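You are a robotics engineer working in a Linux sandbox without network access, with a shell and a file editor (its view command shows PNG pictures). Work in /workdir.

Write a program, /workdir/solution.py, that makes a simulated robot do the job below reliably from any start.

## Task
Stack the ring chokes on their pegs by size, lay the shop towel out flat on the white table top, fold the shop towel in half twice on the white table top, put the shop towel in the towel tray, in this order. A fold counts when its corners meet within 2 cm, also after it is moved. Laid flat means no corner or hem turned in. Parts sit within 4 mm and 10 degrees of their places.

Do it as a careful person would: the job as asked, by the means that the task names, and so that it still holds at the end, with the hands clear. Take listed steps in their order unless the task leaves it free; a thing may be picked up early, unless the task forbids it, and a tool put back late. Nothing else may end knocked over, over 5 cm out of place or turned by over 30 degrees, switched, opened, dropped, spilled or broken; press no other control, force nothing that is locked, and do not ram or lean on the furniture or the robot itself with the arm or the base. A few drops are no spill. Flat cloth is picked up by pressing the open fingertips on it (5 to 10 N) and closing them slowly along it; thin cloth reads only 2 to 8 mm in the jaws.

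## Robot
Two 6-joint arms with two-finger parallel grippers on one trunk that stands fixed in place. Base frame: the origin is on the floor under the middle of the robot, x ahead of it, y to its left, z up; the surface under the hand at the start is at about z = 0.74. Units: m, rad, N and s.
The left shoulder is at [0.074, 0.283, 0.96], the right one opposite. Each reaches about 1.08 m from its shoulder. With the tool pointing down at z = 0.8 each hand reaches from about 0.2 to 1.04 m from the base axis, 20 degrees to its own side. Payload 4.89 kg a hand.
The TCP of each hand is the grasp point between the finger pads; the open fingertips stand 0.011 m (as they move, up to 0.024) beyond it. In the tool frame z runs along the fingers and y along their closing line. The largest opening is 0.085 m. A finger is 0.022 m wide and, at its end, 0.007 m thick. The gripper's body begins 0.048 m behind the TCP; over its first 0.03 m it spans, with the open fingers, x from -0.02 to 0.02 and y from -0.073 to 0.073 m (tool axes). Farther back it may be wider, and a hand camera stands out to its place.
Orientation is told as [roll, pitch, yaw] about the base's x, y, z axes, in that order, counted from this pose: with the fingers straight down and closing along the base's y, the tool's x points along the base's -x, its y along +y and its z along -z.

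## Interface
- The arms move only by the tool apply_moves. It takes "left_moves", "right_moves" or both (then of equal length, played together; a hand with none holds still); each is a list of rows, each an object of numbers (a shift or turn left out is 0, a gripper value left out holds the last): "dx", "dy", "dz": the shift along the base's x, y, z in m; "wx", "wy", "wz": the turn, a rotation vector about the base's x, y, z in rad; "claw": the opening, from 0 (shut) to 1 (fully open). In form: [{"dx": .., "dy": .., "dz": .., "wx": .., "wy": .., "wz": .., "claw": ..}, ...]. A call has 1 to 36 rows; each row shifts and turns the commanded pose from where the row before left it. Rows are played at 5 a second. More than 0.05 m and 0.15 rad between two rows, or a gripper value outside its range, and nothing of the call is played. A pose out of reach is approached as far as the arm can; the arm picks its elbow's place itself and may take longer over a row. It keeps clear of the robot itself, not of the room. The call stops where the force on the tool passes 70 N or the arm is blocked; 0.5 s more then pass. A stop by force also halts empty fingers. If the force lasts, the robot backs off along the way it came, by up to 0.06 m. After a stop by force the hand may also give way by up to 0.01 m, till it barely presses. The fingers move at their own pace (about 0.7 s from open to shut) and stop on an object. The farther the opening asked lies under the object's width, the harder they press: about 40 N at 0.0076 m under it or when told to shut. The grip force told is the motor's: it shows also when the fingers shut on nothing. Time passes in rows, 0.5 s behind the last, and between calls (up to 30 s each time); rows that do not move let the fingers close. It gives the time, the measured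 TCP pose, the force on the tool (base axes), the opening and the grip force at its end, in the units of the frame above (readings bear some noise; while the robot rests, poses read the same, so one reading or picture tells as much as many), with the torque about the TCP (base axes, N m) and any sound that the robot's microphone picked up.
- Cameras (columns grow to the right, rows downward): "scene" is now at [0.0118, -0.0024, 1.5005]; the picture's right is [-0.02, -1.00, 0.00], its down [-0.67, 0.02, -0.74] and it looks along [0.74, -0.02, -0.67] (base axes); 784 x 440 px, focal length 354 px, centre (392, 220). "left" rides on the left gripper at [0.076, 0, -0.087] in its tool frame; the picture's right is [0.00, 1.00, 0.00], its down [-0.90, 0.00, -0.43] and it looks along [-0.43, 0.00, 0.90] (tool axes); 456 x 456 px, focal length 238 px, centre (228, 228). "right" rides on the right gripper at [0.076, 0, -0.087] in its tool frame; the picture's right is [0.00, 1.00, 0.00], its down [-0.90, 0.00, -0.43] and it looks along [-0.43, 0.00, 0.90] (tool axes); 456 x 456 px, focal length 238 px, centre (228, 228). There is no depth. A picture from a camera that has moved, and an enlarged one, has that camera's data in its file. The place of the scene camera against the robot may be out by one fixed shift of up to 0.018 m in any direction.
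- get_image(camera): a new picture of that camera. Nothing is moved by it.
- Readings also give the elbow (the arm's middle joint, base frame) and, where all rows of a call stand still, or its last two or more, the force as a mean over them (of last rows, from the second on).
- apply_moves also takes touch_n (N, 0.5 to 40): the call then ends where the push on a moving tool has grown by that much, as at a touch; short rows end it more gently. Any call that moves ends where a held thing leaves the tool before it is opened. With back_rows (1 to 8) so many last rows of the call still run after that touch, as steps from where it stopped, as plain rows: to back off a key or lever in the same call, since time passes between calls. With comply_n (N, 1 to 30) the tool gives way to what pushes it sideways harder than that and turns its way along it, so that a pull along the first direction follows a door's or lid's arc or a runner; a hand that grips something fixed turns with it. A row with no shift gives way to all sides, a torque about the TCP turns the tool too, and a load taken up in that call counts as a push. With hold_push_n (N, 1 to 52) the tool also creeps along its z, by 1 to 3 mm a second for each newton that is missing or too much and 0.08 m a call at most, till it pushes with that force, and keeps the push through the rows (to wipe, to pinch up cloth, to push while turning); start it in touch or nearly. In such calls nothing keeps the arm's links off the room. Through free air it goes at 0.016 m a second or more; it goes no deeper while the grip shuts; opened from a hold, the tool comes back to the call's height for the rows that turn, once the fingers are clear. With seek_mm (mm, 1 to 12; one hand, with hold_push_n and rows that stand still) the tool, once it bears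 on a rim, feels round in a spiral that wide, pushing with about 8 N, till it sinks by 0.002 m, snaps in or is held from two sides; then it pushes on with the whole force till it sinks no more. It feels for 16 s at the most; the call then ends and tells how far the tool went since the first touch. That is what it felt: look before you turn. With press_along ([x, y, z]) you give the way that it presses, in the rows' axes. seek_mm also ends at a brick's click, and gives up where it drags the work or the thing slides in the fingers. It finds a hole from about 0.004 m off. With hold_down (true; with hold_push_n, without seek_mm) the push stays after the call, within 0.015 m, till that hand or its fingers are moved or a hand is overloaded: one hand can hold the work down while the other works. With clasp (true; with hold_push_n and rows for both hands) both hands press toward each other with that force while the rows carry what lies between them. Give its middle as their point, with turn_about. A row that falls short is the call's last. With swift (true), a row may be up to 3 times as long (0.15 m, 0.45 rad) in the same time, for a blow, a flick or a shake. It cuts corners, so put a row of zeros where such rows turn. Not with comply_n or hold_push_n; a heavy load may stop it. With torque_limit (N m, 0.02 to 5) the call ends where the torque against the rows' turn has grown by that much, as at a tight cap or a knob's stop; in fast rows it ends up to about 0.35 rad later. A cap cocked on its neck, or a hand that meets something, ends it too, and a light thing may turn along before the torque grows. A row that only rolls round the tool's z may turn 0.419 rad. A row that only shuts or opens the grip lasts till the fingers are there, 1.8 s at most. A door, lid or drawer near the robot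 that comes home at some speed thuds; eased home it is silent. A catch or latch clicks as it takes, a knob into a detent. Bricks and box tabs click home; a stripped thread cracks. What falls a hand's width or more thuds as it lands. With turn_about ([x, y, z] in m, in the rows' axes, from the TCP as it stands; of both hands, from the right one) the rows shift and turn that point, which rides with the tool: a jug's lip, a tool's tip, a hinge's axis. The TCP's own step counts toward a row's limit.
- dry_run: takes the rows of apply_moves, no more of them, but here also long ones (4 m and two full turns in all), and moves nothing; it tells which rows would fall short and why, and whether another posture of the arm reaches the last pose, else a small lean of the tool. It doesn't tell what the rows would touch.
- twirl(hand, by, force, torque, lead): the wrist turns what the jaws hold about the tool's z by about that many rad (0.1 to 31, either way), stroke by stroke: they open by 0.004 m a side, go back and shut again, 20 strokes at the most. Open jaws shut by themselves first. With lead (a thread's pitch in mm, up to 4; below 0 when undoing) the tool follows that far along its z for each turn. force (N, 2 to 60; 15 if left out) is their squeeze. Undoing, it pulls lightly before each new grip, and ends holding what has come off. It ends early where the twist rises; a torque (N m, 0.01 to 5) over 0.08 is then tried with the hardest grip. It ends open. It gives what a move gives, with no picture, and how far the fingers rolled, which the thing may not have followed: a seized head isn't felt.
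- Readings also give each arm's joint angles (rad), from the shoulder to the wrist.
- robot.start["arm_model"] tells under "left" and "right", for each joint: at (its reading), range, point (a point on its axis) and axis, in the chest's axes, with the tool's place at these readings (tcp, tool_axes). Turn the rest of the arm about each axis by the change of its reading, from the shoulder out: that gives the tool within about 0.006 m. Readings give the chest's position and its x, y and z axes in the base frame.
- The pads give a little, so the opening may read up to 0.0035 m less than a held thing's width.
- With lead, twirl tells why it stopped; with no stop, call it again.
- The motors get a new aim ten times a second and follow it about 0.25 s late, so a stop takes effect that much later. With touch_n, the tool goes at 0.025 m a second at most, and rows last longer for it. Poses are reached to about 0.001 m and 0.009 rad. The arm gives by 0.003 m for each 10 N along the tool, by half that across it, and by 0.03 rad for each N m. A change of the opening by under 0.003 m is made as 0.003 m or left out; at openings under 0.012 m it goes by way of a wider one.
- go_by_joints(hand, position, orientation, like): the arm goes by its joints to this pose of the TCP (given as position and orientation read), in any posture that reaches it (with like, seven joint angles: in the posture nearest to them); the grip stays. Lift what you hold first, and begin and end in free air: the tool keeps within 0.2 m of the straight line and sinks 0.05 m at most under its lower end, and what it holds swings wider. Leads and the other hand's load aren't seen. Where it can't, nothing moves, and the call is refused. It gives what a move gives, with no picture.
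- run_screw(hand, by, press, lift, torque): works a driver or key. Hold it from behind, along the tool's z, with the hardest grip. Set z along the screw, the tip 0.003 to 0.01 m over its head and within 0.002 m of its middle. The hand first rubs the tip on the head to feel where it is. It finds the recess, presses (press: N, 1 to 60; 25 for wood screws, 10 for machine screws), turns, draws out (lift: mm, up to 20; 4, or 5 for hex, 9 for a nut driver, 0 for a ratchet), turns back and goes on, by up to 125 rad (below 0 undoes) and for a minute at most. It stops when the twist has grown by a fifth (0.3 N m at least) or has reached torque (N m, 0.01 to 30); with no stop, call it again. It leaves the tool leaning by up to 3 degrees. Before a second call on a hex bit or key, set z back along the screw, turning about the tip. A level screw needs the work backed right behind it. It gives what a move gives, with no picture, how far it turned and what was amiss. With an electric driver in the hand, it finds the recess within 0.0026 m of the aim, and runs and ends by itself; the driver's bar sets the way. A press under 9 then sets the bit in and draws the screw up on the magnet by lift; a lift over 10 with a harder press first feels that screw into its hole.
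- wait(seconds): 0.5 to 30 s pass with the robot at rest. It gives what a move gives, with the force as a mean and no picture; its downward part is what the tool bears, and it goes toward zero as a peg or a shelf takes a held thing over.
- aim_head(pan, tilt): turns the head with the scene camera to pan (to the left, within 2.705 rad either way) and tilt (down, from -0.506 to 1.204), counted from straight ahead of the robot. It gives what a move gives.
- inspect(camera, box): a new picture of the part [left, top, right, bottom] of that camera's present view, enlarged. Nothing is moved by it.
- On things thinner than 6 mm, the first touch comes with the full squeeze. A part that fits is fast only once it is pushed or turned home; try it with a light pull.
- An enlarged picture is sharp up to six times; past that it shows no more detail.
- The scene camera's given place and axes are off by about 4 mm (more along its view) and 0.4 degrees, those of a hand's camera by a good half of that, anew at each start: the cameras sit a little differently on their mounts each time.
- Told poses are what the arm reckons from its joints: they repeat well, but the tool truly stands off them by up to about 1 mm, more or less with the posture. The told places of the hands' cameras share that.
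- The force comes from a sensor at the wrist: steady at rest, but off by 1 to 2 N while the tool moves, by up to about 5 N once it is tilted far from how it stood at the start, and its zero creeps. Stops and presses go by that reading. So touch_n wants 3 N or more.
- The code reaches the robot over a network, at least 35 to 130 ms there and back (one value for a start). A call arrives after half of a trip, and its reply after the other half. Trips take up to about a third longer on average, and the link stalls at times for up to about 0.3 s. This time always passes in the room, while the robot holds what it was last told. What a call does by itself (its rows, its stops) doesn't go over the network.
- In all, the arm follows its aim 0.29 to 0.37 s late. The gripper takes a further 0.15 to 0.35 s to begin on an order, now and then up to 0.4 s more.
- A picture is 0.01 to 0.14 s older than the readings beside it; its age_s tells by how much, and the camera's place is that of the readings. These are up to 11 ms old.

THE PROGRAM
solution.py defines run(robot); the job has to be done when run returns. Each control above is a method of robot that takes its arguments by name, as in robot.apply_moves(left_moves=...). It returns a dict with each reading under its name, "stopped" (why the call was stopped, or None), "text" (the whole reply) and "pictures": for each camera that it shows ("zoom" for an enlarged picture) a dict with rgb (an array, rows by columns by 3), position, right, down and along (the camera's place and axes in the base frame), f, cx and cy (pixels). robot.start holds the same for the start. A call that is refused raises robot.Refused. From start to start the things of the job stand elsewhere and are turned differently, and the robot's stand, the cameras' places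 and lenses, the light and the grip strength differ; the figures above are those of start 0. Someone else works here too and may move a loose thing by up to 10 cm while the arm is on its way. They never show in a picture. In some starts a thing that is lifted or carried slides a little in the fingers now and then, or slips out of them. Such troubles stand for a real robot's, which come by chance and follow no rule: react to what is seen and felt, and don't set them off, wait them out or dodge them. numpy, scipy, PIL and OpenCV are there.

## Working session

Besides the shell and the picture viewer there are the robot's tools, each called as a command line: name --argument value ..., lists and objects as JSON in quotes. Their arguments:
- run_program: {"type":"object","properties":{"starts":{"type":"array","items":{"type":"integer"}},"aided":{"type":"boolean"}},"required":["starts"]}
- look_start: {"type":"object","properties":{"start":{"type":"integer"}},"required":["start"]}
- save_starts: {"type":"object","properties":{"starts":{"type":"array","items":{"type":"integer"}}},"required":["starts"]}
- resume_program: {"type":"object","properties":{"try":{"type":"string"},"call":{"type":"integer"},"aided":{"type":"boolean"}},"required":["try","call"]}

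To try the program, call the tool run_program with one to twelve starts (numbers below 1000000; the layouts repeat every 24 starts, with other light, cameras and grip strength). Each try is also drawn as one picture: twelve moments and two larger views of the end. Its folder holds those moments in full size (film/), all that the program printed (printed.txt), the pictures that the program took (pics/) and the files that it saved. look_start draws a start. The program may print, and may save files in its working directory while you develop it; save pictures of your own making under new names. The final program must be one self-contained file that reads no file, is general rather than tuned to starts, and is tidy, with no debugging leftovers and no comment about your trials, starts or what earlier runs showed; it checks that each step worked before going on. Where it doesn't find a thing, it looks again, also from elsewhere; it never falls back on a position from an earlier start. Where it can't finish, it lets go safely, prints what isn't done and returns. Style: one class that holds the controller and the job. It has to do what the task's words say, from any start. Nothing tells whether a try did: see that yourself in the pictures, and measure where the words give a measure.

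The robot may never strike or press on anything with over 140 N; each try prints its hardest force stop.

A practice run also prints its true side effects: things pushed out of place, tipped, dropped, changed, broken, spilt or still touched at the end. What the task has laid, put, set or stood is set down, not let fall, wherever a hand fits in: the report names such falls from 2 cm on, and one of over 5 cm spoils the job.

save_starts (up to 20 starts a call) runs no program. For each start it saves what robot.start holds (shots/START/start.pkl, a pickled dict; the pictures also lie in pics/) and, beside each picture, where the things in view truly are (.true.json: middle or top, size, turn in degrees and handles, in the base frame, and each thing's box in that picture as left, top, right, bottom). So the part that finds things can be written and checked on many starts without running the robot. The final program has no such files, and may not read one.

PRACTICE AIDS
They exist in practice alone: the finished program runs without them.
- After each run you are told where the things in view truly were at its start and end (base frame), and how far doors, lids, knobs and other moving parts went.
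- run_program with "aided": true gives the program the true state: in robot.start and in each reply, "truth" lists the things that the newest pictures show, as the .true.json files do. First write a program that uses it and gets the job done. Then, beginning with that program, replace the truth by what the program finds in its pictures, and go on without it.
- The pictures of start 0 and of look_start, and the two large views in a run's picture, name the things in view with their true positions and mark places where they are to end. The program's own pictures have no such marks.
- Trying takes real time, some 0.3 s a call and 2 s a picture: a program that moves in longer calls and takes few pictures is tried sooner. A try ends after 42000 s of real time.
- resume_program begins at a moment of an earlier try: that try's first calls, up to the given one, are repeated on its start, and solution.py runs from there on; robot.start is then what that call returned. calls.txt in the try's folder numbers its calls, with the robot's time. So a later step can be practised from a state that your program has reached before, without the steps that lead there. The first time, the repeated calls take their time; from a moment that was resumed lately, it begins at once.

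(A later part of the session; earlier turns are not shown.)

```bash
cd /workdir; cat dev/p_towel.py
```

```text
    # ---------------------------------------------------------------- seeing the towel

    @staticmethod
    def towel_in(view):
        """The towel in a top view, with its corners: near left, near right, far right, far left."""
        mask = cloth_mask(view)
        if not mask.any():
            return None
        outline = outline_of(view, mask)
        box = cv2.boxPoints(cv2.minAreaRect(outline.astype(np.float32)))
        angle = (bearing(box[1] - box[0]) + np.pi / 4) % (np.pi / 2) - np.pi / 4
        indices = [int((outline @ heading(angle + np.pi * (3 + 2 * k) / 4)).argmax()) for k in range(4)]
        corners = outline[indices]
        return SimpleNamespace(view=view, mask=mask, outline=outline, indices=indices, corners=corners,
                               sides=np.linalg.norm(np.roll(corners, -1, axis=0) - corners, axis=1),
                               area=mask.sum() * view.cell ** 2, middle=view.xy[mask].mean(axis=0))

    def see_towel(self, layers=1):
        """Look at the towel where it last lay; look over the whole table if it isn't all there."""
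        for _ in range(3):
            if self.towel_spot is not None:
                pic = self.look_around("scene", self.towel_spot, 0.31)
                towel = self.towel_in(top_view(pic, self.towel_spot, 0.31, self.table_z + LAYER * min(layers, 3), 0.001))
                if towel and np.abs(towel.outline - self.towel_spot).max() < 0.3:
                    self.towel_spot = towel.middle
                    return towel
            middle, half = self.table.mean(axis=0), np.ptp(self.table, axis=0) / 2 + 0.05
            towel = self.towel_in(top_view(self.look_around("scene", middle, half), middle, half, self.table_z, 0.002))
            self.towel_spot = (towel.outline.min(axis=0) + towel.outline.max(axis=0)) / 2 if towel else None
        raise RuntimeError("the shop towel was not found")

    @staticmethod
    def shape_errors(towel, length, width):
        """How far an outline is from a rectangle: in its sides, at its corners and along its hems."""
        hull = cv2.convexHull(towel.outline.astype(np.float32))
        return SimpleNamespace(
            sides=towel.sides - (width, length, width, length), area=towel.area / (length * width),
            tips=np.array([missing_tip(towel.outline, index) for index in towel.indices]),
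            dent=max(cv2.pointPolygonTest(hull, tuple(map(float, point)), True) for point in towel.outline[::5]))

    def lies_flat(self, towel):
        errors = self.shape_errors(towel, TOWEL_LENGTH, TOWEL_WIDTH)
        print("  shape", np.round(errors.sides * 1000), round(errors.area, 3), np.round(errors.tips * 1000), round(errors.dent * 1000), self.vs_towel(towel))  # DEV
        return (-0.014 < errors.sides.min() and errors.sides.max() < 0.025 and errors.area > 0.97
                and errors.tips.max() < 0.01 and errors.dent < 0.025)

    def lies_folded(self, towel, length, width):
        errors = self.shape_errors(towel, length, width)
        print("  folded", np.round(errors.sides * 1000), round(errors.area, 3), np.round(errors.tips * 1000), round(errors.dent * 1000), self.state([]), self.vs_towel())  # DEV
        return -0.03 < errors.sides.min() and errors.sides.max() < 0.05 and 0.9 < errors.area < 1.35

    def see_tray(self):
        """The tray's middle, the way of its long side and its half sizes."""
        middle, half = self.table.mean(axis=0), np.ptp(self.table, axis=0) / 2
        for _ in range(2):
            pic = self.look_around("scene", middle, half)
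            foot, rim = (self.table_view(pic, middle, half, self.table_z + height, 0.002) for height in (0, TRAY_HEIGHT))
            parts = blobs(morph(is_blue(foot.colours) & is_blue(rim.colours), cv2.MORPH_CLOSE, 3), 500)
            if parts:
                box = cv2.boxPoints(cv2.minAreaRect(rim.xy[np.any(parts, axis=0)].astype(np.float32))).astype(float)
                short, long = sorted((box[1] - box[0], box[2] - box[1]), key=np.linalg.norm)
                return SimpleNamespace(middle=box.mean(axis=0), along=unit(long) * np.sign(long[0]), corners=box,
                                       half=np.array([np.linalg.norm(long), np.linalg.norm(short)]) / 2)
            self.face_table()
        raise RuntimeError("the towel tray was not found")

    def see_workplace(self):
        """Find the tray and the table's near edge in front of the free room beside it."""
        self.park()
        self.tray = self.see_tray()
        middle, half = np.array([self.table[0, 0], self.lane(0.2)]), np.array([0.03, 0.3])
        view = top_view(self.look_around("scene", middle, half), middle, half, self.table_z, 0.0005)
        yellow = np.nanmedian(view.colours[..., 1], axis=1)
        self.edge = view.xy[np.flatnonzero(yellow > yellow.max() / 2)[-1], 0, 0] + view.cell / 2

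    def feel_edge(self):
        """Touch the table's edge with a lower finger, beside the tray, where no cloth hangs."""
        y = self.tray.corners[:, 1].max()
        self.travel({"right": self.hem_pose("right", (self.edge - 0.012, y), -0.01)}, opening=HEM_OPENING, height=0.06)
        if not self.move({"right": [self.shifted("right", (0.025, 0, 0))]}, step=0.002, touch_n=3):
            raise RuntimeError("the table's edge was not felt where it was seen")
        self.felt_edge = self.pose("right")[0] - self.hem_pose("right", (0, y), 0)[0] - PAD_GIVE
        print("  felt", round(self.felt_edge, 4), round(self.edge, 4), self.force("right"))  # DEV
        self.move({"right": [self.shifted("right", (-0.01, 0, 0))]}, rest=0)
        self.park()

    def lane(self, half_width):
        """Where, across the table, both hands best work on something so wide, clear of the peg board."""
        return min(0.0, self.board.middle[1] - self.board.half[1] - half_width - 0.035)

    # ---------------------------------------------------------------- sliding cloth

    def reaching(self, hand, pose, direction=None):
        reached = self.within_reach(hand, pose, direction)
        if reached is None:
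            raise RuntimeError(f"{np.round(pose[:3], 2)} is out of the {hand} hand's reach")
        return reached

    def drag(self, spots, pivot, stages):
        """Press fingertips on the towel and slide it so that a pivot passes (place, turn) stages.

        Two hands press with shut fingers; one hand alone spreads its fingers, to steer the cloth.
        """
        opening = 0 if len(spots) > 1 else FULL_OPENING
        places, turns = np.array([pivot] + [place for place, _ in stages]), [0] + [turn for _, turn in stages]
        rows = np.maximum(np.linalg.norm(np.diff(places, axis=0), axis=1) / 0.015, np.abs(np.diff(turns)) / 0.07)
        marks = np.r_[0, np.cumsum(np.ceil(rows + 1e-6))]
        steps = np.transpose([np.interp(np.arange(marks[-1] + 1), marks, part) for part in (*places.T, turns)])
        paths = {}
        for hand, spot in spots.items():
            yaw, lean = -SIDE[hand] * np.pi / 2 * (not opening) - turns[-1] / 2, (0, 0)
            tips = [(np.r_[step[:2] + turned(spot - pivot, step[2]), self.table_z + 0.005], yaw + step[2]) for step in steps]
            for tip in tips:
                lean = self.reaching(hand, pose_at(*tip, lean))[4:]
            paths[hand] = np.array([pose_at(*tip, lean, tip_length(max(opening, 0.013))) for tip in tips])
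        self.park([hand for hand in HANDS if hand not in spots])
        self.travel({hand: self.reaching(hand, path[0] + (0, 0, 0.03, 0, 0, 0)) for hand, path in paths.items()},
                    opening=opening, height=0.07)
        self.follow({hand: path[:1] for hand, path in paths.items()}, step=0.01, rest=0)
        press = dict(hold_push_n=5, press_along=DOWN)
        self.play({hand: [{}] * 6 for hand in spots}, **press)
        print("  press", self.state(spots), [round(self.force(h)[2], 1) for h in spots])  # DEV
        for hand, path in paths.items():
            path[:, 2] = self.pose(hand)[2]
        self.follow(paths, rest=2, **press)
        print("  slid", self.state(spots), self.now["stopped"])  # DEV
        self.follow({hand: [self.reaching(hand, self.shifted(hand, (0, 0, 0.03)))] for hand in spots}, step=0.015, rest=0)
        self.park()

    @staticmethod
    def inside(towel, depth):
        """The points of the towel that lie at least so far within its outline."""
        depths = ndimage.distance_transform_edt(towel.mask) * towel.view.cell
        return towel.view.xy[depths > min(depth, depths.max() / 2)]

    @staticmethod
    def facing(towel, side):
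        """The turn that brings a side (0 near, 1 right, 2 far, 3 left) round to face the robot."""
        way = towel.corners[side] - towel.corners[(side + 1) % 4]
        return (np.pi / 2 - bearing(way) + np.pi + 0.8) % (2 * np.pi) - np.pi - 0.8

    def turn_towel(self, towel, depth):
        """Turn the towel's right side to the robot, with the hands pressed on it near two opposite corners."""
        middle, inner, turn = towel.corners.mean(axis=0), self.inside(towel, depth), self.facing(towel, 1)
        radius = np.linalg.norm(towel.outline - middle, axis=1).max()
        room = np.array([self.edge + radius + 0.015, self.lane(radius - 0.025)])
        after = np.array([turned(corner - middle, turn) for corner in towel.corners])
        goal = (self.edge - after[:, 0].min() + 0.015, self.lane(after[:, 1].max()) - 0.015)
        spots = {hand: nearest(inner, corner) for hand, corner in zip(HANDS, towel.corners[::2])}
        self.drag(spots, middle, [(room, 0), (room, 0.6 * turn), (goal, turn)])

    def draw_back(self, towel):
        """Pull an overhanging towel back on the table by its far side; pushed, cloth would only buckle."""
        inner = self.inside(towel, 0.025)
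        spots = {hand: nearest(inner, np.minimum(corner, (self.edge + 0.38, np.inf)))
                 for hand, corner in zip(HANDS, towel.corners[:1:-1])}
        shift = np.clip(self.edge + 0.015 - towel.outline[:, 0].min(), 0.015, 0.08)
        print("  draw back", round(shift, 3))  # DEV
        self.drag(spots, towel.middle, [(towel.middle + shift * AHEAD, 0)])

    @staticmethod
    def hem_spots(towel, layers):
        """Where the left and the right hand take the near hem. A crease stands up, so it seems farther."""
        hem = np.roll(towel.outline, -towel.indices[0], axis=0)[:(towel.indices[1] - towel.indices[0]) % len(towel.outline)]
        way = unit(towel.corners[1] - towel.corners[0])
        spots = np.array([hem[np.argsort(np.abs(hem @ way - mark))[:12]].mean(axis=0)
                          for mark in towel.corners[:2] @ way + (MARGIN, -MARGIN)])
        spots[0, 0] -= 0.005 * (layers == 2)
        return spots

    def bring_hem_over(self, layers):
        """Tow the towel by its near corners till they stand out past the table's edge."""
        goal = self.edge - OVERHANG[layers]
        for _ in range(6):
            towel = self.see_towel(layers)
            ends = self.hem_spots(towel, layers)
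            print("  ends", np.round(np.ravel(ends) * 1000), self.vs_towel())  # DEV
            if ends[:, 0].min() < goal - (0.007 if layers == 1 else 0.012):
                self.draw_back(towel)
                continue
            if ends[:, 0].max() < goal + 0.006:
                return towel
            inward = -left_of(unit(ends[0] - ends[1]))
            inner = self.inside(towel, 0.016)
            inner = inner[(inner - ends[0]) @ inward > OVERHANG[layers] + 0.014]
            spots = {hand: nearest(inner, end + 0.035 * inward) for hand, end in zip(HANDS, ends)}
            middle, lane = ends.mean(axis=0), self.lane(gap(*ends) / 2 + MARGIN)
            y = np.clip(middle[1], lane - 0.03, lane) if layers == 1 and middle[0] > self.edge else middle[1]
            xs = np.minimum(ends[:, 0], goal + 0.002)
            self.drag(spots, middle, [((xs.mean(), y), -bearing(inward) - (xs[0] - xs[1]) / gap(*ends))])
        raise RuntimeError("the shop towel could not be slid to the table's edge")

    # ---------------------------------------------------------------- holding cloth

    def holds_cloth(self):
        return all(0.0003 < self.opening(hand) < 0.02 for hand in HANDS)

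    def hem_pose(self, hand, spot, height):
        """The open hand, leaned to take a hem, with its lower fingertip at some height over a spot."""
        middle = np.r_[spot, self.table_z + height] + HEM_OPENING / 2 * np.array([np.cos(HEM_LEAN), 0, np.sin(HEM_LEAN)])
        return pose_at(middle, -SIDE[hand] * np.pi / 2, (HEM_LEAN, 0), tip_length(HEM_OPENING))

    def shut_from_above(self):
        """Shut the leaned jaws while the lower fingertips keep their places."""
        rows, goals = {}, {}
        for hand in HANDS:
            before = self.opening(hand)
            shift = (-before / 2 * np.array([np.cos(HEM_LEAN), 0, np.sin(HEM_LEAN)])
                     - finger_axis(self.pose(hand)) * (TIP - tip_length(before)))
            goals[hand] = [self.shifted(hand, shift)]
            rows[hand] = [dict(zip(ROW_KEYS, map(float, shift / 6)), claw=float(width / FULL_OPENING))
                          for width in np.linspace(before, 0, 7)[1:]]
        if self.play(rows):
            self.move(goals, step=0.01)
        self.grip(HANDS, 0)

    def take_hem(self, layers, reading=None):
        """Slide the near hem over the table's edge, lift it on the lower fingers and shut the upper ones on it."""
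        def poses(*marks):
            return {hand: [self.hem_pose(hand, (self.felt_edge + x, spot[1]), height) for x, height in marks]
                    for hand, spot in zip(HANDS, self.hem_spots(towel, layers))}

        thinnest, thickest = reading or HEM_READING[layers]
        for _ in range(4):
            towel = self.bring_hem_over(layers)
            self.travel({hand: path[0] for hand, path in poses((-0.04, -0.03)).items()}, opening=HEM_OPENING, height=0.06)
            if not self.move(poses((-0.005, -0.03), (-0.004, 0.005), (0.003, 0.008)), step=0.008):
                self.shut_from_above()
                self.peek("take")  # DEV
                if all(thinnest < self.opening(hand) < thickest for hand in HANDS):
                    return towel
            self.grip(HANDS, HEM_OPENING / 2)
            self.move({hand: [self.shifted(hand, (-0.04, 0, 0.01))] for hand in HANDS}, step=0.01, rest=0)
            self.park()
            self.draw_back(self.see_towel(layers))
            thinnest, thickest = 0.9 * thinnest, 1.1 * thickest
        raise RuntimeError("the shop towel could not be taken by its hem")

    def lead(self, paths, step=0.03, rest=1):
        """Lead the fingertips through (spot, height, lean) marks; tells whether both hands still hold the cloth."""
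        poses = {}
        for hand, marks in paths.items():
            yaw = -SIDE[hand] * np.pi / 2
            poses[hand] = np.array([self.reaching(hand, pose_at(np.r_[spot, self.table_z + height], yaw, (lean, 0)), AHEAD)
                                    for spot, height, lean in marks])
            poses[hand][:, 2] += FINGER * np.sin(poses[hand][:, 4])
        if self.follow(poses, step=step, rest=rest):
            raise RuntimeError("a hand was stopped while it carried the shop towel")
        return self.holds_cloth()

    def let_go(self, way=1):
        """Open the jaws away from the robot or towards it, so that the hem tips over that way."""
        opened, clear = {}, {}
        for hand in HANDS:
            pose, tip = self.pose(hand), self.tip(hand)
            tip = tip + HEM_OPENING / 2 * np.array([way * np.cos(pose[4]), 0, np.sin(pose[4])])
            opened[hand] = [self.reaching(hand, pose_at(tip, pose[3], pose[4:]), AHEAD)]
            clear[hand] = [self.reaching(hand, opened[hand][0] + (way * 0.005, 0, 0.05, 0, 0, 0), AHEAD)]
        self.move(opened, step=0.005, opening=HEM_OPENING, gradually=True)
        self.follow(clear, step=0.012, opening=HEM_OPENING, rest=0)
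        self.park()

    # ---------------------------------------------------------------- laying the towel flat

    def span(self):
        return gap(self.tip("left")[:2], self.tip("right")[:2])

    @staticmethod
    def abreast(marks, y, span):
        """The paths of two hands that hold a hem across the table, from (x, height, lean) marks."""
        return {hand: [((x, y + side * span / 2), height, lean) for x, height, lean in marks] for hand, side in SIDE.items()}

    def raise_hem(self, slack):
        """Lift the held hem off the table's edge and bring the fingers upright."""
        marks = [(self.edge + 0.005, 0.025, 0.8), (self.edge + 0.03, 0.08, 0)]
        return self.lead(self.abreast(marks, (self.tip("left") + self.tip("right"))[1] / 2, self.span() - slack))

    def lay_back(self):
        """Lower a hem that one hand has lost, where it was taken."""
        print("  lay back", self.state(HANDS))  # DEV
        self.lead({hand: [((self.edge + 0.035, self.tip(hand)[1]), HOVER, 0.4)] for hand in HANDS})
        self.let_go(-1)

    def draw_taut(self):
        """Part the hands till the hem between them is just taut; tells whether both still hold it."""
        def pull():
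            self.play({hand: [{}] * 3 for hand in HANDS})
            return (self.force("right") - self.force("left")) @ across / 2

        def part(distance, **options):
            self.move({hand: [self.shifted(hand, side * distance / 2 * across)] for hand, side in SIDE.items()},
                      step=0.0025, rest=0, **options)

        across = np.r_[unit((self.tip("left") - self.tip("right"))[:2]), 0]
        slack = np.clip(pull(), -1, 1)
        for _ in range(6):
            part(TOWEL_LENGTH + 0.02 - self.span(), touch_n=3)
            tension = pull() - slack
            print("  taut", round(self.span(), 4), round(tension, 1), round(slack, 1))  # DEV
            if tension > 1.2 or not self.holds_cloth() or self.span() > TOWEL_LENGTH + 0.015:
                break
        part(-np.clip(0.006 * np.log(max(tension, 1.5) / 1.5), 0, 0.02))
        return self.holds_cloth()

    def spread_towel(self):
        """Hang the towel from its two near corners and trail it onto the table, away from the robot."""
        self.take_hem(1, reading=(0.0003, 0.02))
        if not (self.raise_hem(0.005) and self.draw_taut()):
            return self.lay_back()
        span, y = self.span(), self.lane(self.span() / 2 + MARGIN)
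        drop = (TOWEL_LENGTH if span < TOWEL_WIDTH else TOWEL_WIDTH) - BITE
        start, end = self.edge - 0.05, self.edge + drop + (0.004 if span < TOWEL_WIDTH else 0.04)
        self.lead(self.abreast([(self.edge + 0.04, drop + 0.04, 0), (start, drop + 0.04, 0)], y, span), step=0.04, rest=3)
        marks = [(start + part * drop, max(height * drop + 0.012, HOVER), 0) for part, height in TRAIL]
        self.lead(self.abreast(marks + [(end, HOVER, 0)], y, span))
        self.peek("laid")  # DEV
        self.let_go()

    def lay_flat(self):
        """Spread and turn the towel till it is seen to lie flat on the top, its long sides pointing away."""
        for _ in range(14):
            towel = self.see_towel()
            across, along = towel.sides[::2].mean(), towel.sides[1::2].mean()
            drawn_out = (towel.area > 0.8 * TOWEL_LENGTH * TOWEL_WIDTH
                         and along > (TOWEL_WIDTH if across > along else TOWEL_LENGTH) - 0.02)
            if self.lies_flat(towel):
                if towel.outline[:, 0].min() > self.edge + 0.002:
                    return
                self.draw_back(towel)
            elif drawn_out and (across > along or across < TOWEL_WIDTH - 0.015):
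                self.turn_towel(towel, 0.025)
            else:
                self.spread_towel()
        raise RuntimeError("the shop towel could not be spread")

    # ---------------------------------------------------------------- folding

    def fold_ends(self, towel, layers, starts):
        """Where the hands let go of the near hem, so that it lands on the far one."""
        corners, hem = towel.corners, self.hem_spots(towel, layers) + (self.felt_edge - self.edge, 0)
        if layers == 1:
            way = unit(unit(corners[3] - corners[1]) + unit(corners[2] - corners[0]))
            middle = hem.mean(axis=0) @ way + (towel.sides[1::2].mean() + TOWEL_LENGTH) / 4
        else:
            way = unit(corners[2] - corners[1])
            middle = hem[1] @ way + (towel.sides[1] + TOWEL_WIDTH) / 4 + 0.002
        return starts + np.outer(2 * middle - (hem + starts) @ way - FLAP, way)

    def fold(self, layers):
        """Lay the near corners on the far ones, or back again if a hand loses its corner on the way."""
        towel = self.take_hem(layers)
        starts = np.array([self.tip(hand)[:2] for hand in HANDS])
        ends = self.fold_ends(towel, layers, starts)
        span = gap(*starts) + 0.004
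        starts, ends = (pair.mean(axis=0) + np.outer((0.5, -0.5), span * unit(pair[0] - pair[1])) for pair in (starts, ends))
        print("  plan", np.round(np.r_[ends.ravel(), towel.corners.ravel(), self.felt_edge - self.edge] * 1000))  # DEV
        paths = {hand: [(start + part * (end - start), max(rise * gap(start, end) / 2 + 0.012, HOVER + LAYER * layers), lean)
                        for part, rise, lean in ARCH]
                 for hand, start, end in zip(HANDS, starts, ends)}
        if not self.lead(paths):
            self.lead({hand: marks[:0:-1] for hand, marks in paths.items()})
            return self.lay_back()
        self.peek("over", True)  # DEV
        self.let_go()

    def fold_once(self):
        self.fold(1)
        return self.lies_folded(self.see_towel(2), TOWEL_LENGTH / 2, TOWEL_WIDTH)

    def fold_again(self):
        """Turn the folded towel's side to the robot and fold it across."""
        self.turn_towel(self.see_towel(2), 0.035)
        for _ in range(3):
            if not self.lies_folded(self.see_towel(2), TOWEL_WIDTH, TOWEL_LENGTH / 2):
                break
            self.fold(2)
        return self.lies_folded(self.see_towel(4), TOWEL_WIDTH / 2, TOWEL_LENGTH / 2)

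    # ---------------------------------------------------------------- filling the tray

    def slide_tray(self, y):
        """Push the tray across the table, with the right hand's spread fingers, till its middle is at y."""
        for _ in range(4):
            tray = self.see_tray()
            shift = y - tray.middle[1]
            print("  tray", np.round(np.r_[tray.middle, tray.half, bearing(tray.along)] * 1000), self.vs_tray())  # DEV
            if abs(shift) < 0.015:
                return tray
            way = np.sign(shift) * left_of(tray.along)
            touch = tray.middle - way * (tray.half[1] + 0.011)
            start, end, clear = (pose_at(np.r_[spot, self.table_z + 0.018], bearing(left_of(tray.along)), beyond=tip_length(FULL_OPENING))
                                 for spot in (touch - 0.015 * way, touch + (0, shift), touch + (0, shift) - 0.01 * way))
            self.travel({"right": start + (0, 0, 0.03, 0, 0, 0)}, opening=FULL_OPENING, height=0.07)
            self.move({"right": [start, end, clear]}, step=0.012, rest=0)
            self.park()
        raise RuntimeError("the towel tray could not be slid to its place")

    def trail_into(self, tray):
        """Take the folded towel by its spine and trail it into the tray, towards the robot."""
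        packet = self.take_hem(4)
        y, span = (self.tip("left") + self.tip("right"))[1] / 2, self.span() + 0.003
        drop, far = packet.sides[1] - BITE, tray.middle[0] + tray.half[0] - 0.035
        if not (self.raise_hem(-0.003) and self.lead(self.abreast([(self.edge + 0.1, drop + 0.065, 0)], y, span), rest=0)):
            self.lead(self.abreast([(self.edge + 0.03 + drop, drop, 0)], y, span))
            return self.lay_back()
        y += tray.middle[1] - (packet.outline[:, 1].min() + packet.outline[:, 1].max()) / 2
        self.lead(self.abreast([(far, drop + 0.06, 0.55)], y, span), step=0.02, rest=4)
        self.peek("hang")  # DEV
        marks = [(far - part * drop, max(height * drop + 0.016, HOVER), 0.55 - 0.15 * part) for part, height in TRAIL]
        self.lead(self.abreast(marks, y, span), step=0.012)
        self.peek("in", True)  # DEV
        self.let_go(-1)

    def lies_in_tray(self):
        packet, tray = self.see_towel(4), self.see_tray()
        spots = (packet.outline - tray.middle) @ np.transpose([tray.along, left_of(tray.along)])
        print("  within", np.round((np.abs(spots).max(axis=0) - tray.half) * 1000))  # DEV
        return (np.abs(spots) < tray.half + 0.015).all()

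    def put_in_tray(self):
        """Both hands don't reach the tray where it stands, so it is slid near, filled and slid back."""
        self.tray = self.see_tray()
        try:
            for _ in range(3):
                packet = self.see_towel(4)
                if not self.lies_folded(packet, TOWEL_WIDTH / 2, TOWEL_LENGTH / 2):
                    break
                middle, turn = packet.corners.mean(axis=0), self.facing(packet, 0)
                goal = np.array([self.edge + 0.11, self.lane(0) + 0.07])
                self.drag({"right": middle}, middle, [(middle, turn), (goal, turn)])
                self.trail_into(self.slide_tray(goal[1] - TOWEL_LENGTH / 4 - 0.04 - self.tray.half[1]))
                if self.lies_in_tray():
                    return self.lies_folded(self.see_towel(4), TOWEL_WIDTH / 2, TOWEL_LENGTH / 2)
            return False
        finally:
            self.release()
            self.slide_tray(self.tray.middle[1])
```

```bash
cd /workdir; cat dev/p_main.py dev/p_dev.py; cat runs/024_start44/log.txt | cut -c1-200 | head -80
```

```text
    # ---------------------------------------------------------------- the job

    def release(self):
        """Lower what the hands may hold till it touches, let go of it and draw the hands back."""
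        holding = [hand for hand in HANDS if self.opening(hand) > 0.0003 and self.now[f"{hand}_grasp_force"] > 5]
        if holding:
            self.travel({hand: self.reaching(hand, pose_at(np.r_[np.maximum(self.tip(hand)[:2], self.table[0] + 0.1), self.table_z + 0.1],
                                                           self.pose(hand)[3])) for hand in holding})
            self.move({hand: [self.shifted(hand, (0, 0, -0.1))] for hand in holding}, step=0.005, touch_n=4)
            for hand in holding:
                self.grip([hand], self.opening(hand) + 0.015)
        self.park()

    def prepare(self):
        """Find the table, feel its height, correct the cameras and find the pegs."""
        self.face_table()
        self.survey()
        self.feel_table(self.table[0] + (0.13, 0.7 * np.ptp(self.table[:, 1])))
        self.calibrate(self.survey())
        table = self.find_table(self.develop("scene", self.scene))
        self.table = self.table if table is None else table
        self.find_pegs()

    def work(self):
        undone = ["stack the ring chokes", "lay the shop towel flat", "fold it twice", "put it in the towel tray"]
        try:
            self.prepare()
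            self.stack_chokes()
            del undone[0]
            self.mark("RINGS")  # DEV
            self.see_workplace()
            self.feel_edge()
            for _ in range(3):
                self.lay_flat()
                self.mark("FLAT")  # DEV
                undone = undone[-2:]
                if self.fold_once() and self.fold_again():
                    break
            else:
                raise RuntimeError("the folds did not hold")
            del undone[0]
            self.mark("FOLDED")  # DEV
            if not self.put_in_tray():
                raise RuntimeError("the shop towel does not lie folded in the tray")
            print("The job is done.")
        except (RuntimeError, self.robot.Refused) as trouble:
            print(f"Stopped, as {trouble}. Not done: {', '.join(undone)}.")
            try:
                self.release()
            except (RuntimeError, self.robot.Refused) as trouble:
                print(f"The hands could not be drawn back, as {trouble}.")


def run(robot):
    Job(robot).work()

# DEV section
import builtins, time
_log = open('log.txt', 'w')
np.set_printoptions(precision=4, suppress=True, linewidth=200, legacy='1.25')
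def print(*a): builtins.print(*a, file=_log, flush=True)
class Spy:
    def __init__(s, robot):
        s.r = robot; s.start = robot.start; s.truth = robot.start.get('truth'); s.Refused = robot.Refused; s.n = 0; s.pics = 0
    def __getattr__(s, k):
        f = getattr(s.r, k)
        def g(**a):
            r = f(**a); s.n += 1
            if r.get('truth') is not None and k in ('inspect', 'get_image'): s.truth = r['truth']
            if k == 'apply_moves':
                for l in r['text'].split('\n'):
                    if 'out of reach' in l or 'sound' in l or 'clear' in l or 'blocked' in l or 'left the tool' in l: print('   !', s.n, l[:200])
            return r
        return g
def vs_truth(self, p):
    T = [t for t in self.robot.truth or [] if 'choke' in t['name']]
    if not T: return ''
    t = min(T, key=lambda t: gap(t['centre'], p))
    return f"{t['name'][0]}{np.round((p - t['centre']) * 1000, 1)} tilt {t['tilt']}"
Job.vs_truth = vs_truth
def _tw(self): return next((t for t in self.robot.truth or [] if t['name'] == 'shop towel'), None)
def vs_towel(self, towel=None):
    t = _tw(self)
    if not t: return ''
    C = np.array(t['own_corners'])
    if towel is None:
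        D = np.linalg.norm(C[:, None, :2] - C[None, :, :2], axis=-1)
        return f"open {t['lies_open']} maxgap {D.max() * 1000:.0f} " + str(np.round(C * 1000).astype(int).tolist()).replace(' ', '')
    return f"open {t['lies_open']} " + self.vs_points(towel.corners)
def vs_points(self, P):
    t = _tw(self)
    if not t: return ''
    C = np.array(t['own_corners']); out = []
    for p in P:
        c = C[np.linalg.norm(C[:, :2] - p, axis=1).argmin()]; out.append(np.round(np.r_[c[:2] - p, c[2] - .741] * 1000).astype(int).tolist())
    return 'true-seen ' + str(out).replace(' ', '')
def state(self, hs):
    return f"t{self.now['t']:.0f} n{self.robot.n} " + ' '.join(f"{h[0]}:w{self.opening(h)*1000:.1f} {str(np.round(self.tip(h)*1000).astype(int).tolist()).replace(' ', '')} lean{np.hypot(*self.pose(h)[4:]):.2f}" for h in hs)
Job.vs_towel = vs_towel; Job.vs_points = vs_points; Job.state = state; Job.P = {}
def vs_tray(self):
    t = next((t for t in self.robot.truth or [] if t['name'] == 'towel tray' and 'centre' in t), None) or next((t for t in self.robot.truth or [] if t['name'] == 'towel tray'), None)
    return t and f"{t.get('centre', t.get('top'))} {t.get('yaw')}"
Job.vs_tray = vs_tray
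import pickle
def peek(self, tag, hands=False):
    if hands:
        for h in HANDS: self.look(h, self.tip(h) + 0.06 * np.array([[1, 0, 1], [-1, 0, -0.5], [1, 0, -0.5], [-1, 0, 1]]))
    self.look_around('scene', (0.8, -0.08), 0.28, 0.76); print(' ', tag, self.state(HANDS), self.vs_towel())
def mark(self, tag):
    print(tag, self.state([]), round(time.time() - _T0), self.vs_towel())
    pickle.dump({k: v for k, v in self.__dict__.items() if k not in ('robot', 'overview', 'now')} | {'start': {k: self.robot.start[k] for k in ('arm_model', 'chest position')}}, open('state.pkl', 'wb'))
Job.peek = peek; Job.mark = mark; _T0 = time.time()
def run(robot):
    job = Job(Spy(robot)); job.work()
    job.look_around('scene', (0.8, -0.45), 0.25); job.mark('END'); print(_tw(job))
    builtins.print(open('log.txt').read().split('\n')[-4][:200])
survey [(2, 1.0, 'l[1.6 0.  0.2] tilt 0'), (2, 0.92, 'l[ 1.  -0.3  0.2] tilt 0'), (2, 0.96, 'l[-0.6 -0.2  0.2] tilt 0'), (1, 0.98, 'm[ 1.1 -0.1  0.2] tilt 0'), (1, 0.98, 'm[-0.  -0.6  0.2] tilt 0'), (
choke 2 [ 0.856  0.019  0.762  1.571 -0.    -0.   ] 0.018 80.5
  hover [ 1.3 -0.1  0. ] 1.0 l[ 0.7 -0.3  0.2] tilt 0
  width 0.054 30.9 [ 1.2 -0.6 -0.6]
  thread -0.0 [0.6 0.7 0.2] [ 0.1 -0.4]
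choke 0 [ 0.855  0.104  0.765  1.571 -0.    -0.   ] 0.027 102.6
  hover [0.6 0.2 0. ] 1.0 s[ 1.  -0.7  0.7] tilt 0
  width 0.0332 30.8 [ 0.4 -0.3 -0.1]
  thread -0.2 [ 0.8 -0.2  0.5] [-0.1 -0.1]
choke 1 [0.823 0.28  0.764 0.698 0.    0.   ] 0.015 126.2
  hover [0.6 0.2 0. ] 1.0 m[ 0.6 -0.4  0.2] tilt 0
  width 0.0441 31.4 [ 0.7 -0.6 -0.5]
  thread -0.4 [ 0.1 -0.2  1.1] [-0.1  0.4]
choke 0 [ 0.809  0.374  0.765  1.571 -0.    -0.   ] 0.028 151.7
  hover [-0.2 -0.2  0. ] 1.0 s[ 0.8 -0.3  0.7] tilt 0
  width 0.034 30.5 [-0.6 -0.5  0.2]
  thread -0.5 [ 0.2 -0.7  0.8] [0.4 0. ]
choke 1 [ 0.76   0.095  0.764  1.571 -0.    -0.   ] 0.063 175.5
  hover [0.2 0.  0. ] 1.0 m[ 0.5 -0.3  0.2] tilt 0
  width 0.0441 30.6 [ 0.1 -0.2  0.4]
  thread 33.4 [-0.9  0.  -0.4] [-0.   0.1]
  seek t: 199.4 stopped in row 2 (left hand): it sank and bears again, or is held from two sides; the commanded pose is now the measured one -0.0014000000000000679
  thread -1.4 [ 1.3 -0.3  1.3] [-1.7  0.9]
choke 2 [ 0.749  0.195  0.762  1.571 -0.    -0.   ] 0.064 202.0
  hover [-0.  -0.2  0. ] 1.0 l[ 1.  -0.5  0.2] tilt 0
  width 0.0527 30.6 [ 0.2 -0.3  0.6]
  thread 38.4 [-0.5  0.5  1. ] [-0.4  0.3]
  seek t: 223.4 stopped in row 2 (left hand): the force on the tool passed its limit at 70 N (the readings are from after the stop); the commanded pose is now the measured one -0.0012977311671013014
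  thread -1.3 [-1.   0.5 -1.4] [0.1 1.1]
choke 2 [ 0.717  0.406  0.762  1.571 -0.    -0.   ] 0.091 225.8
  hover [-0.9  0.   0. ] 1.0 l[0.7 0.  0.2] tilt 0
  width 0.0552 30.6 [-0.9  0.3 -0.7]
   ! 139 stopped in row 4 (left hand): the held thing left the tool; the commanded pose is now the measured one
  thread 25.2 [-0.3 -0.1  1.1] [-0.8  0.1]
survey [(2, 0.85, 'l[ 1.6 -0.5  0.2] tilt 0'), (1, 1.0, 'm[ 1.  -0.2  0.2] tilt 0'), (0, 0.98, 's[1.4 0.5 0.7] tilt 0')]
choke 2 [0.848 0.308 0.762 0.    0.    0.   ] 0.013 249.1
  hover [-0.3  0.2  0. ] 1.0 l[ 1.4 -0.2  0.2] tilt 0
  width 0.0 23.8 [-0.  -0.3  1.8]
survey [(2, 0.98, 'l[ 0.8 -1.5  0.2] tilt 0'), (1, 0.98, 'm[ 1.  -0.   0.2] tilt 0'), (0, 1.0, 's[1.5 0.5 0.7] tilt 0')]
choke 2 [ 0.838  0.387  0.762  1.571 -0.    -0.   ] 0.031 267.6
  hover [-0.3  0.5  0. ] 1.0 l[ 0.4 -1.   0.2] tilt 0
  width 0.054 30.8 [0.2 1.2 0. ]
   ! 166 stopped in row 6 (left hand): the held thing left the tool; the commanded pose is now the measured one
  LOST
survey [(2, 0.96, 'l[ 0.2 -1.1  0.2] tilt 0'), (1, 0.98, 'm[ 1.  -0.2  0.2] tilt 0'), (0, 1.0, 's[1.3 0.5 0.7] tilt 0')]
choke 2 [ 0.81   0.311  0.762  1.571 -0.    -0.   ] 0.014 285.2
  hover [0.4 0.3 0. ] 1.0 l[ 0.6 -0.8  0.2] tilt 0
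  width 0.0531 30.7 [0.1 0.1 0.5]
  thread -1.0 [0.3 0.4 0.9] [-0.1 -0.2]
choke 1 [ 0.665  0.282  0.764  1.571 -0.    -0.   ] 0.137 304.3
  hover [-0.2 -0.7  0. ] 1.0 m[ 0.7 -0.9  0.2] tilt 0
  width 0.0437 30.9 [ 0.5 -1.  -0. ]
  thread -1.1 [0.2 0.  1.1] [ 0.  -0.1]
choke 0 [ 0.638  0.116  0.765  1.571 -0.    -0.   ] 0.098 326.6
  hover [-0. -1.  0.] 1.0 s[ 1.3 -0.5  0.7] tilt 0
  width 0.0336 30.8 [ 0.2 -0.6 -0.1]
  thread 3.5 [0.2 0.5 0.7] [-0.3  0.4]
  seek t: 361.1 None 0.001899585302498119
  thread 1.7 [0.7 0.9 1.1] [-0.4 -0.4]
survey []
RINGS t373 n213  864 open 0.45 maxgap 414 [[689,-19,741],[731,-250,741],[1058,-207,741],[1021,5,741]]
```

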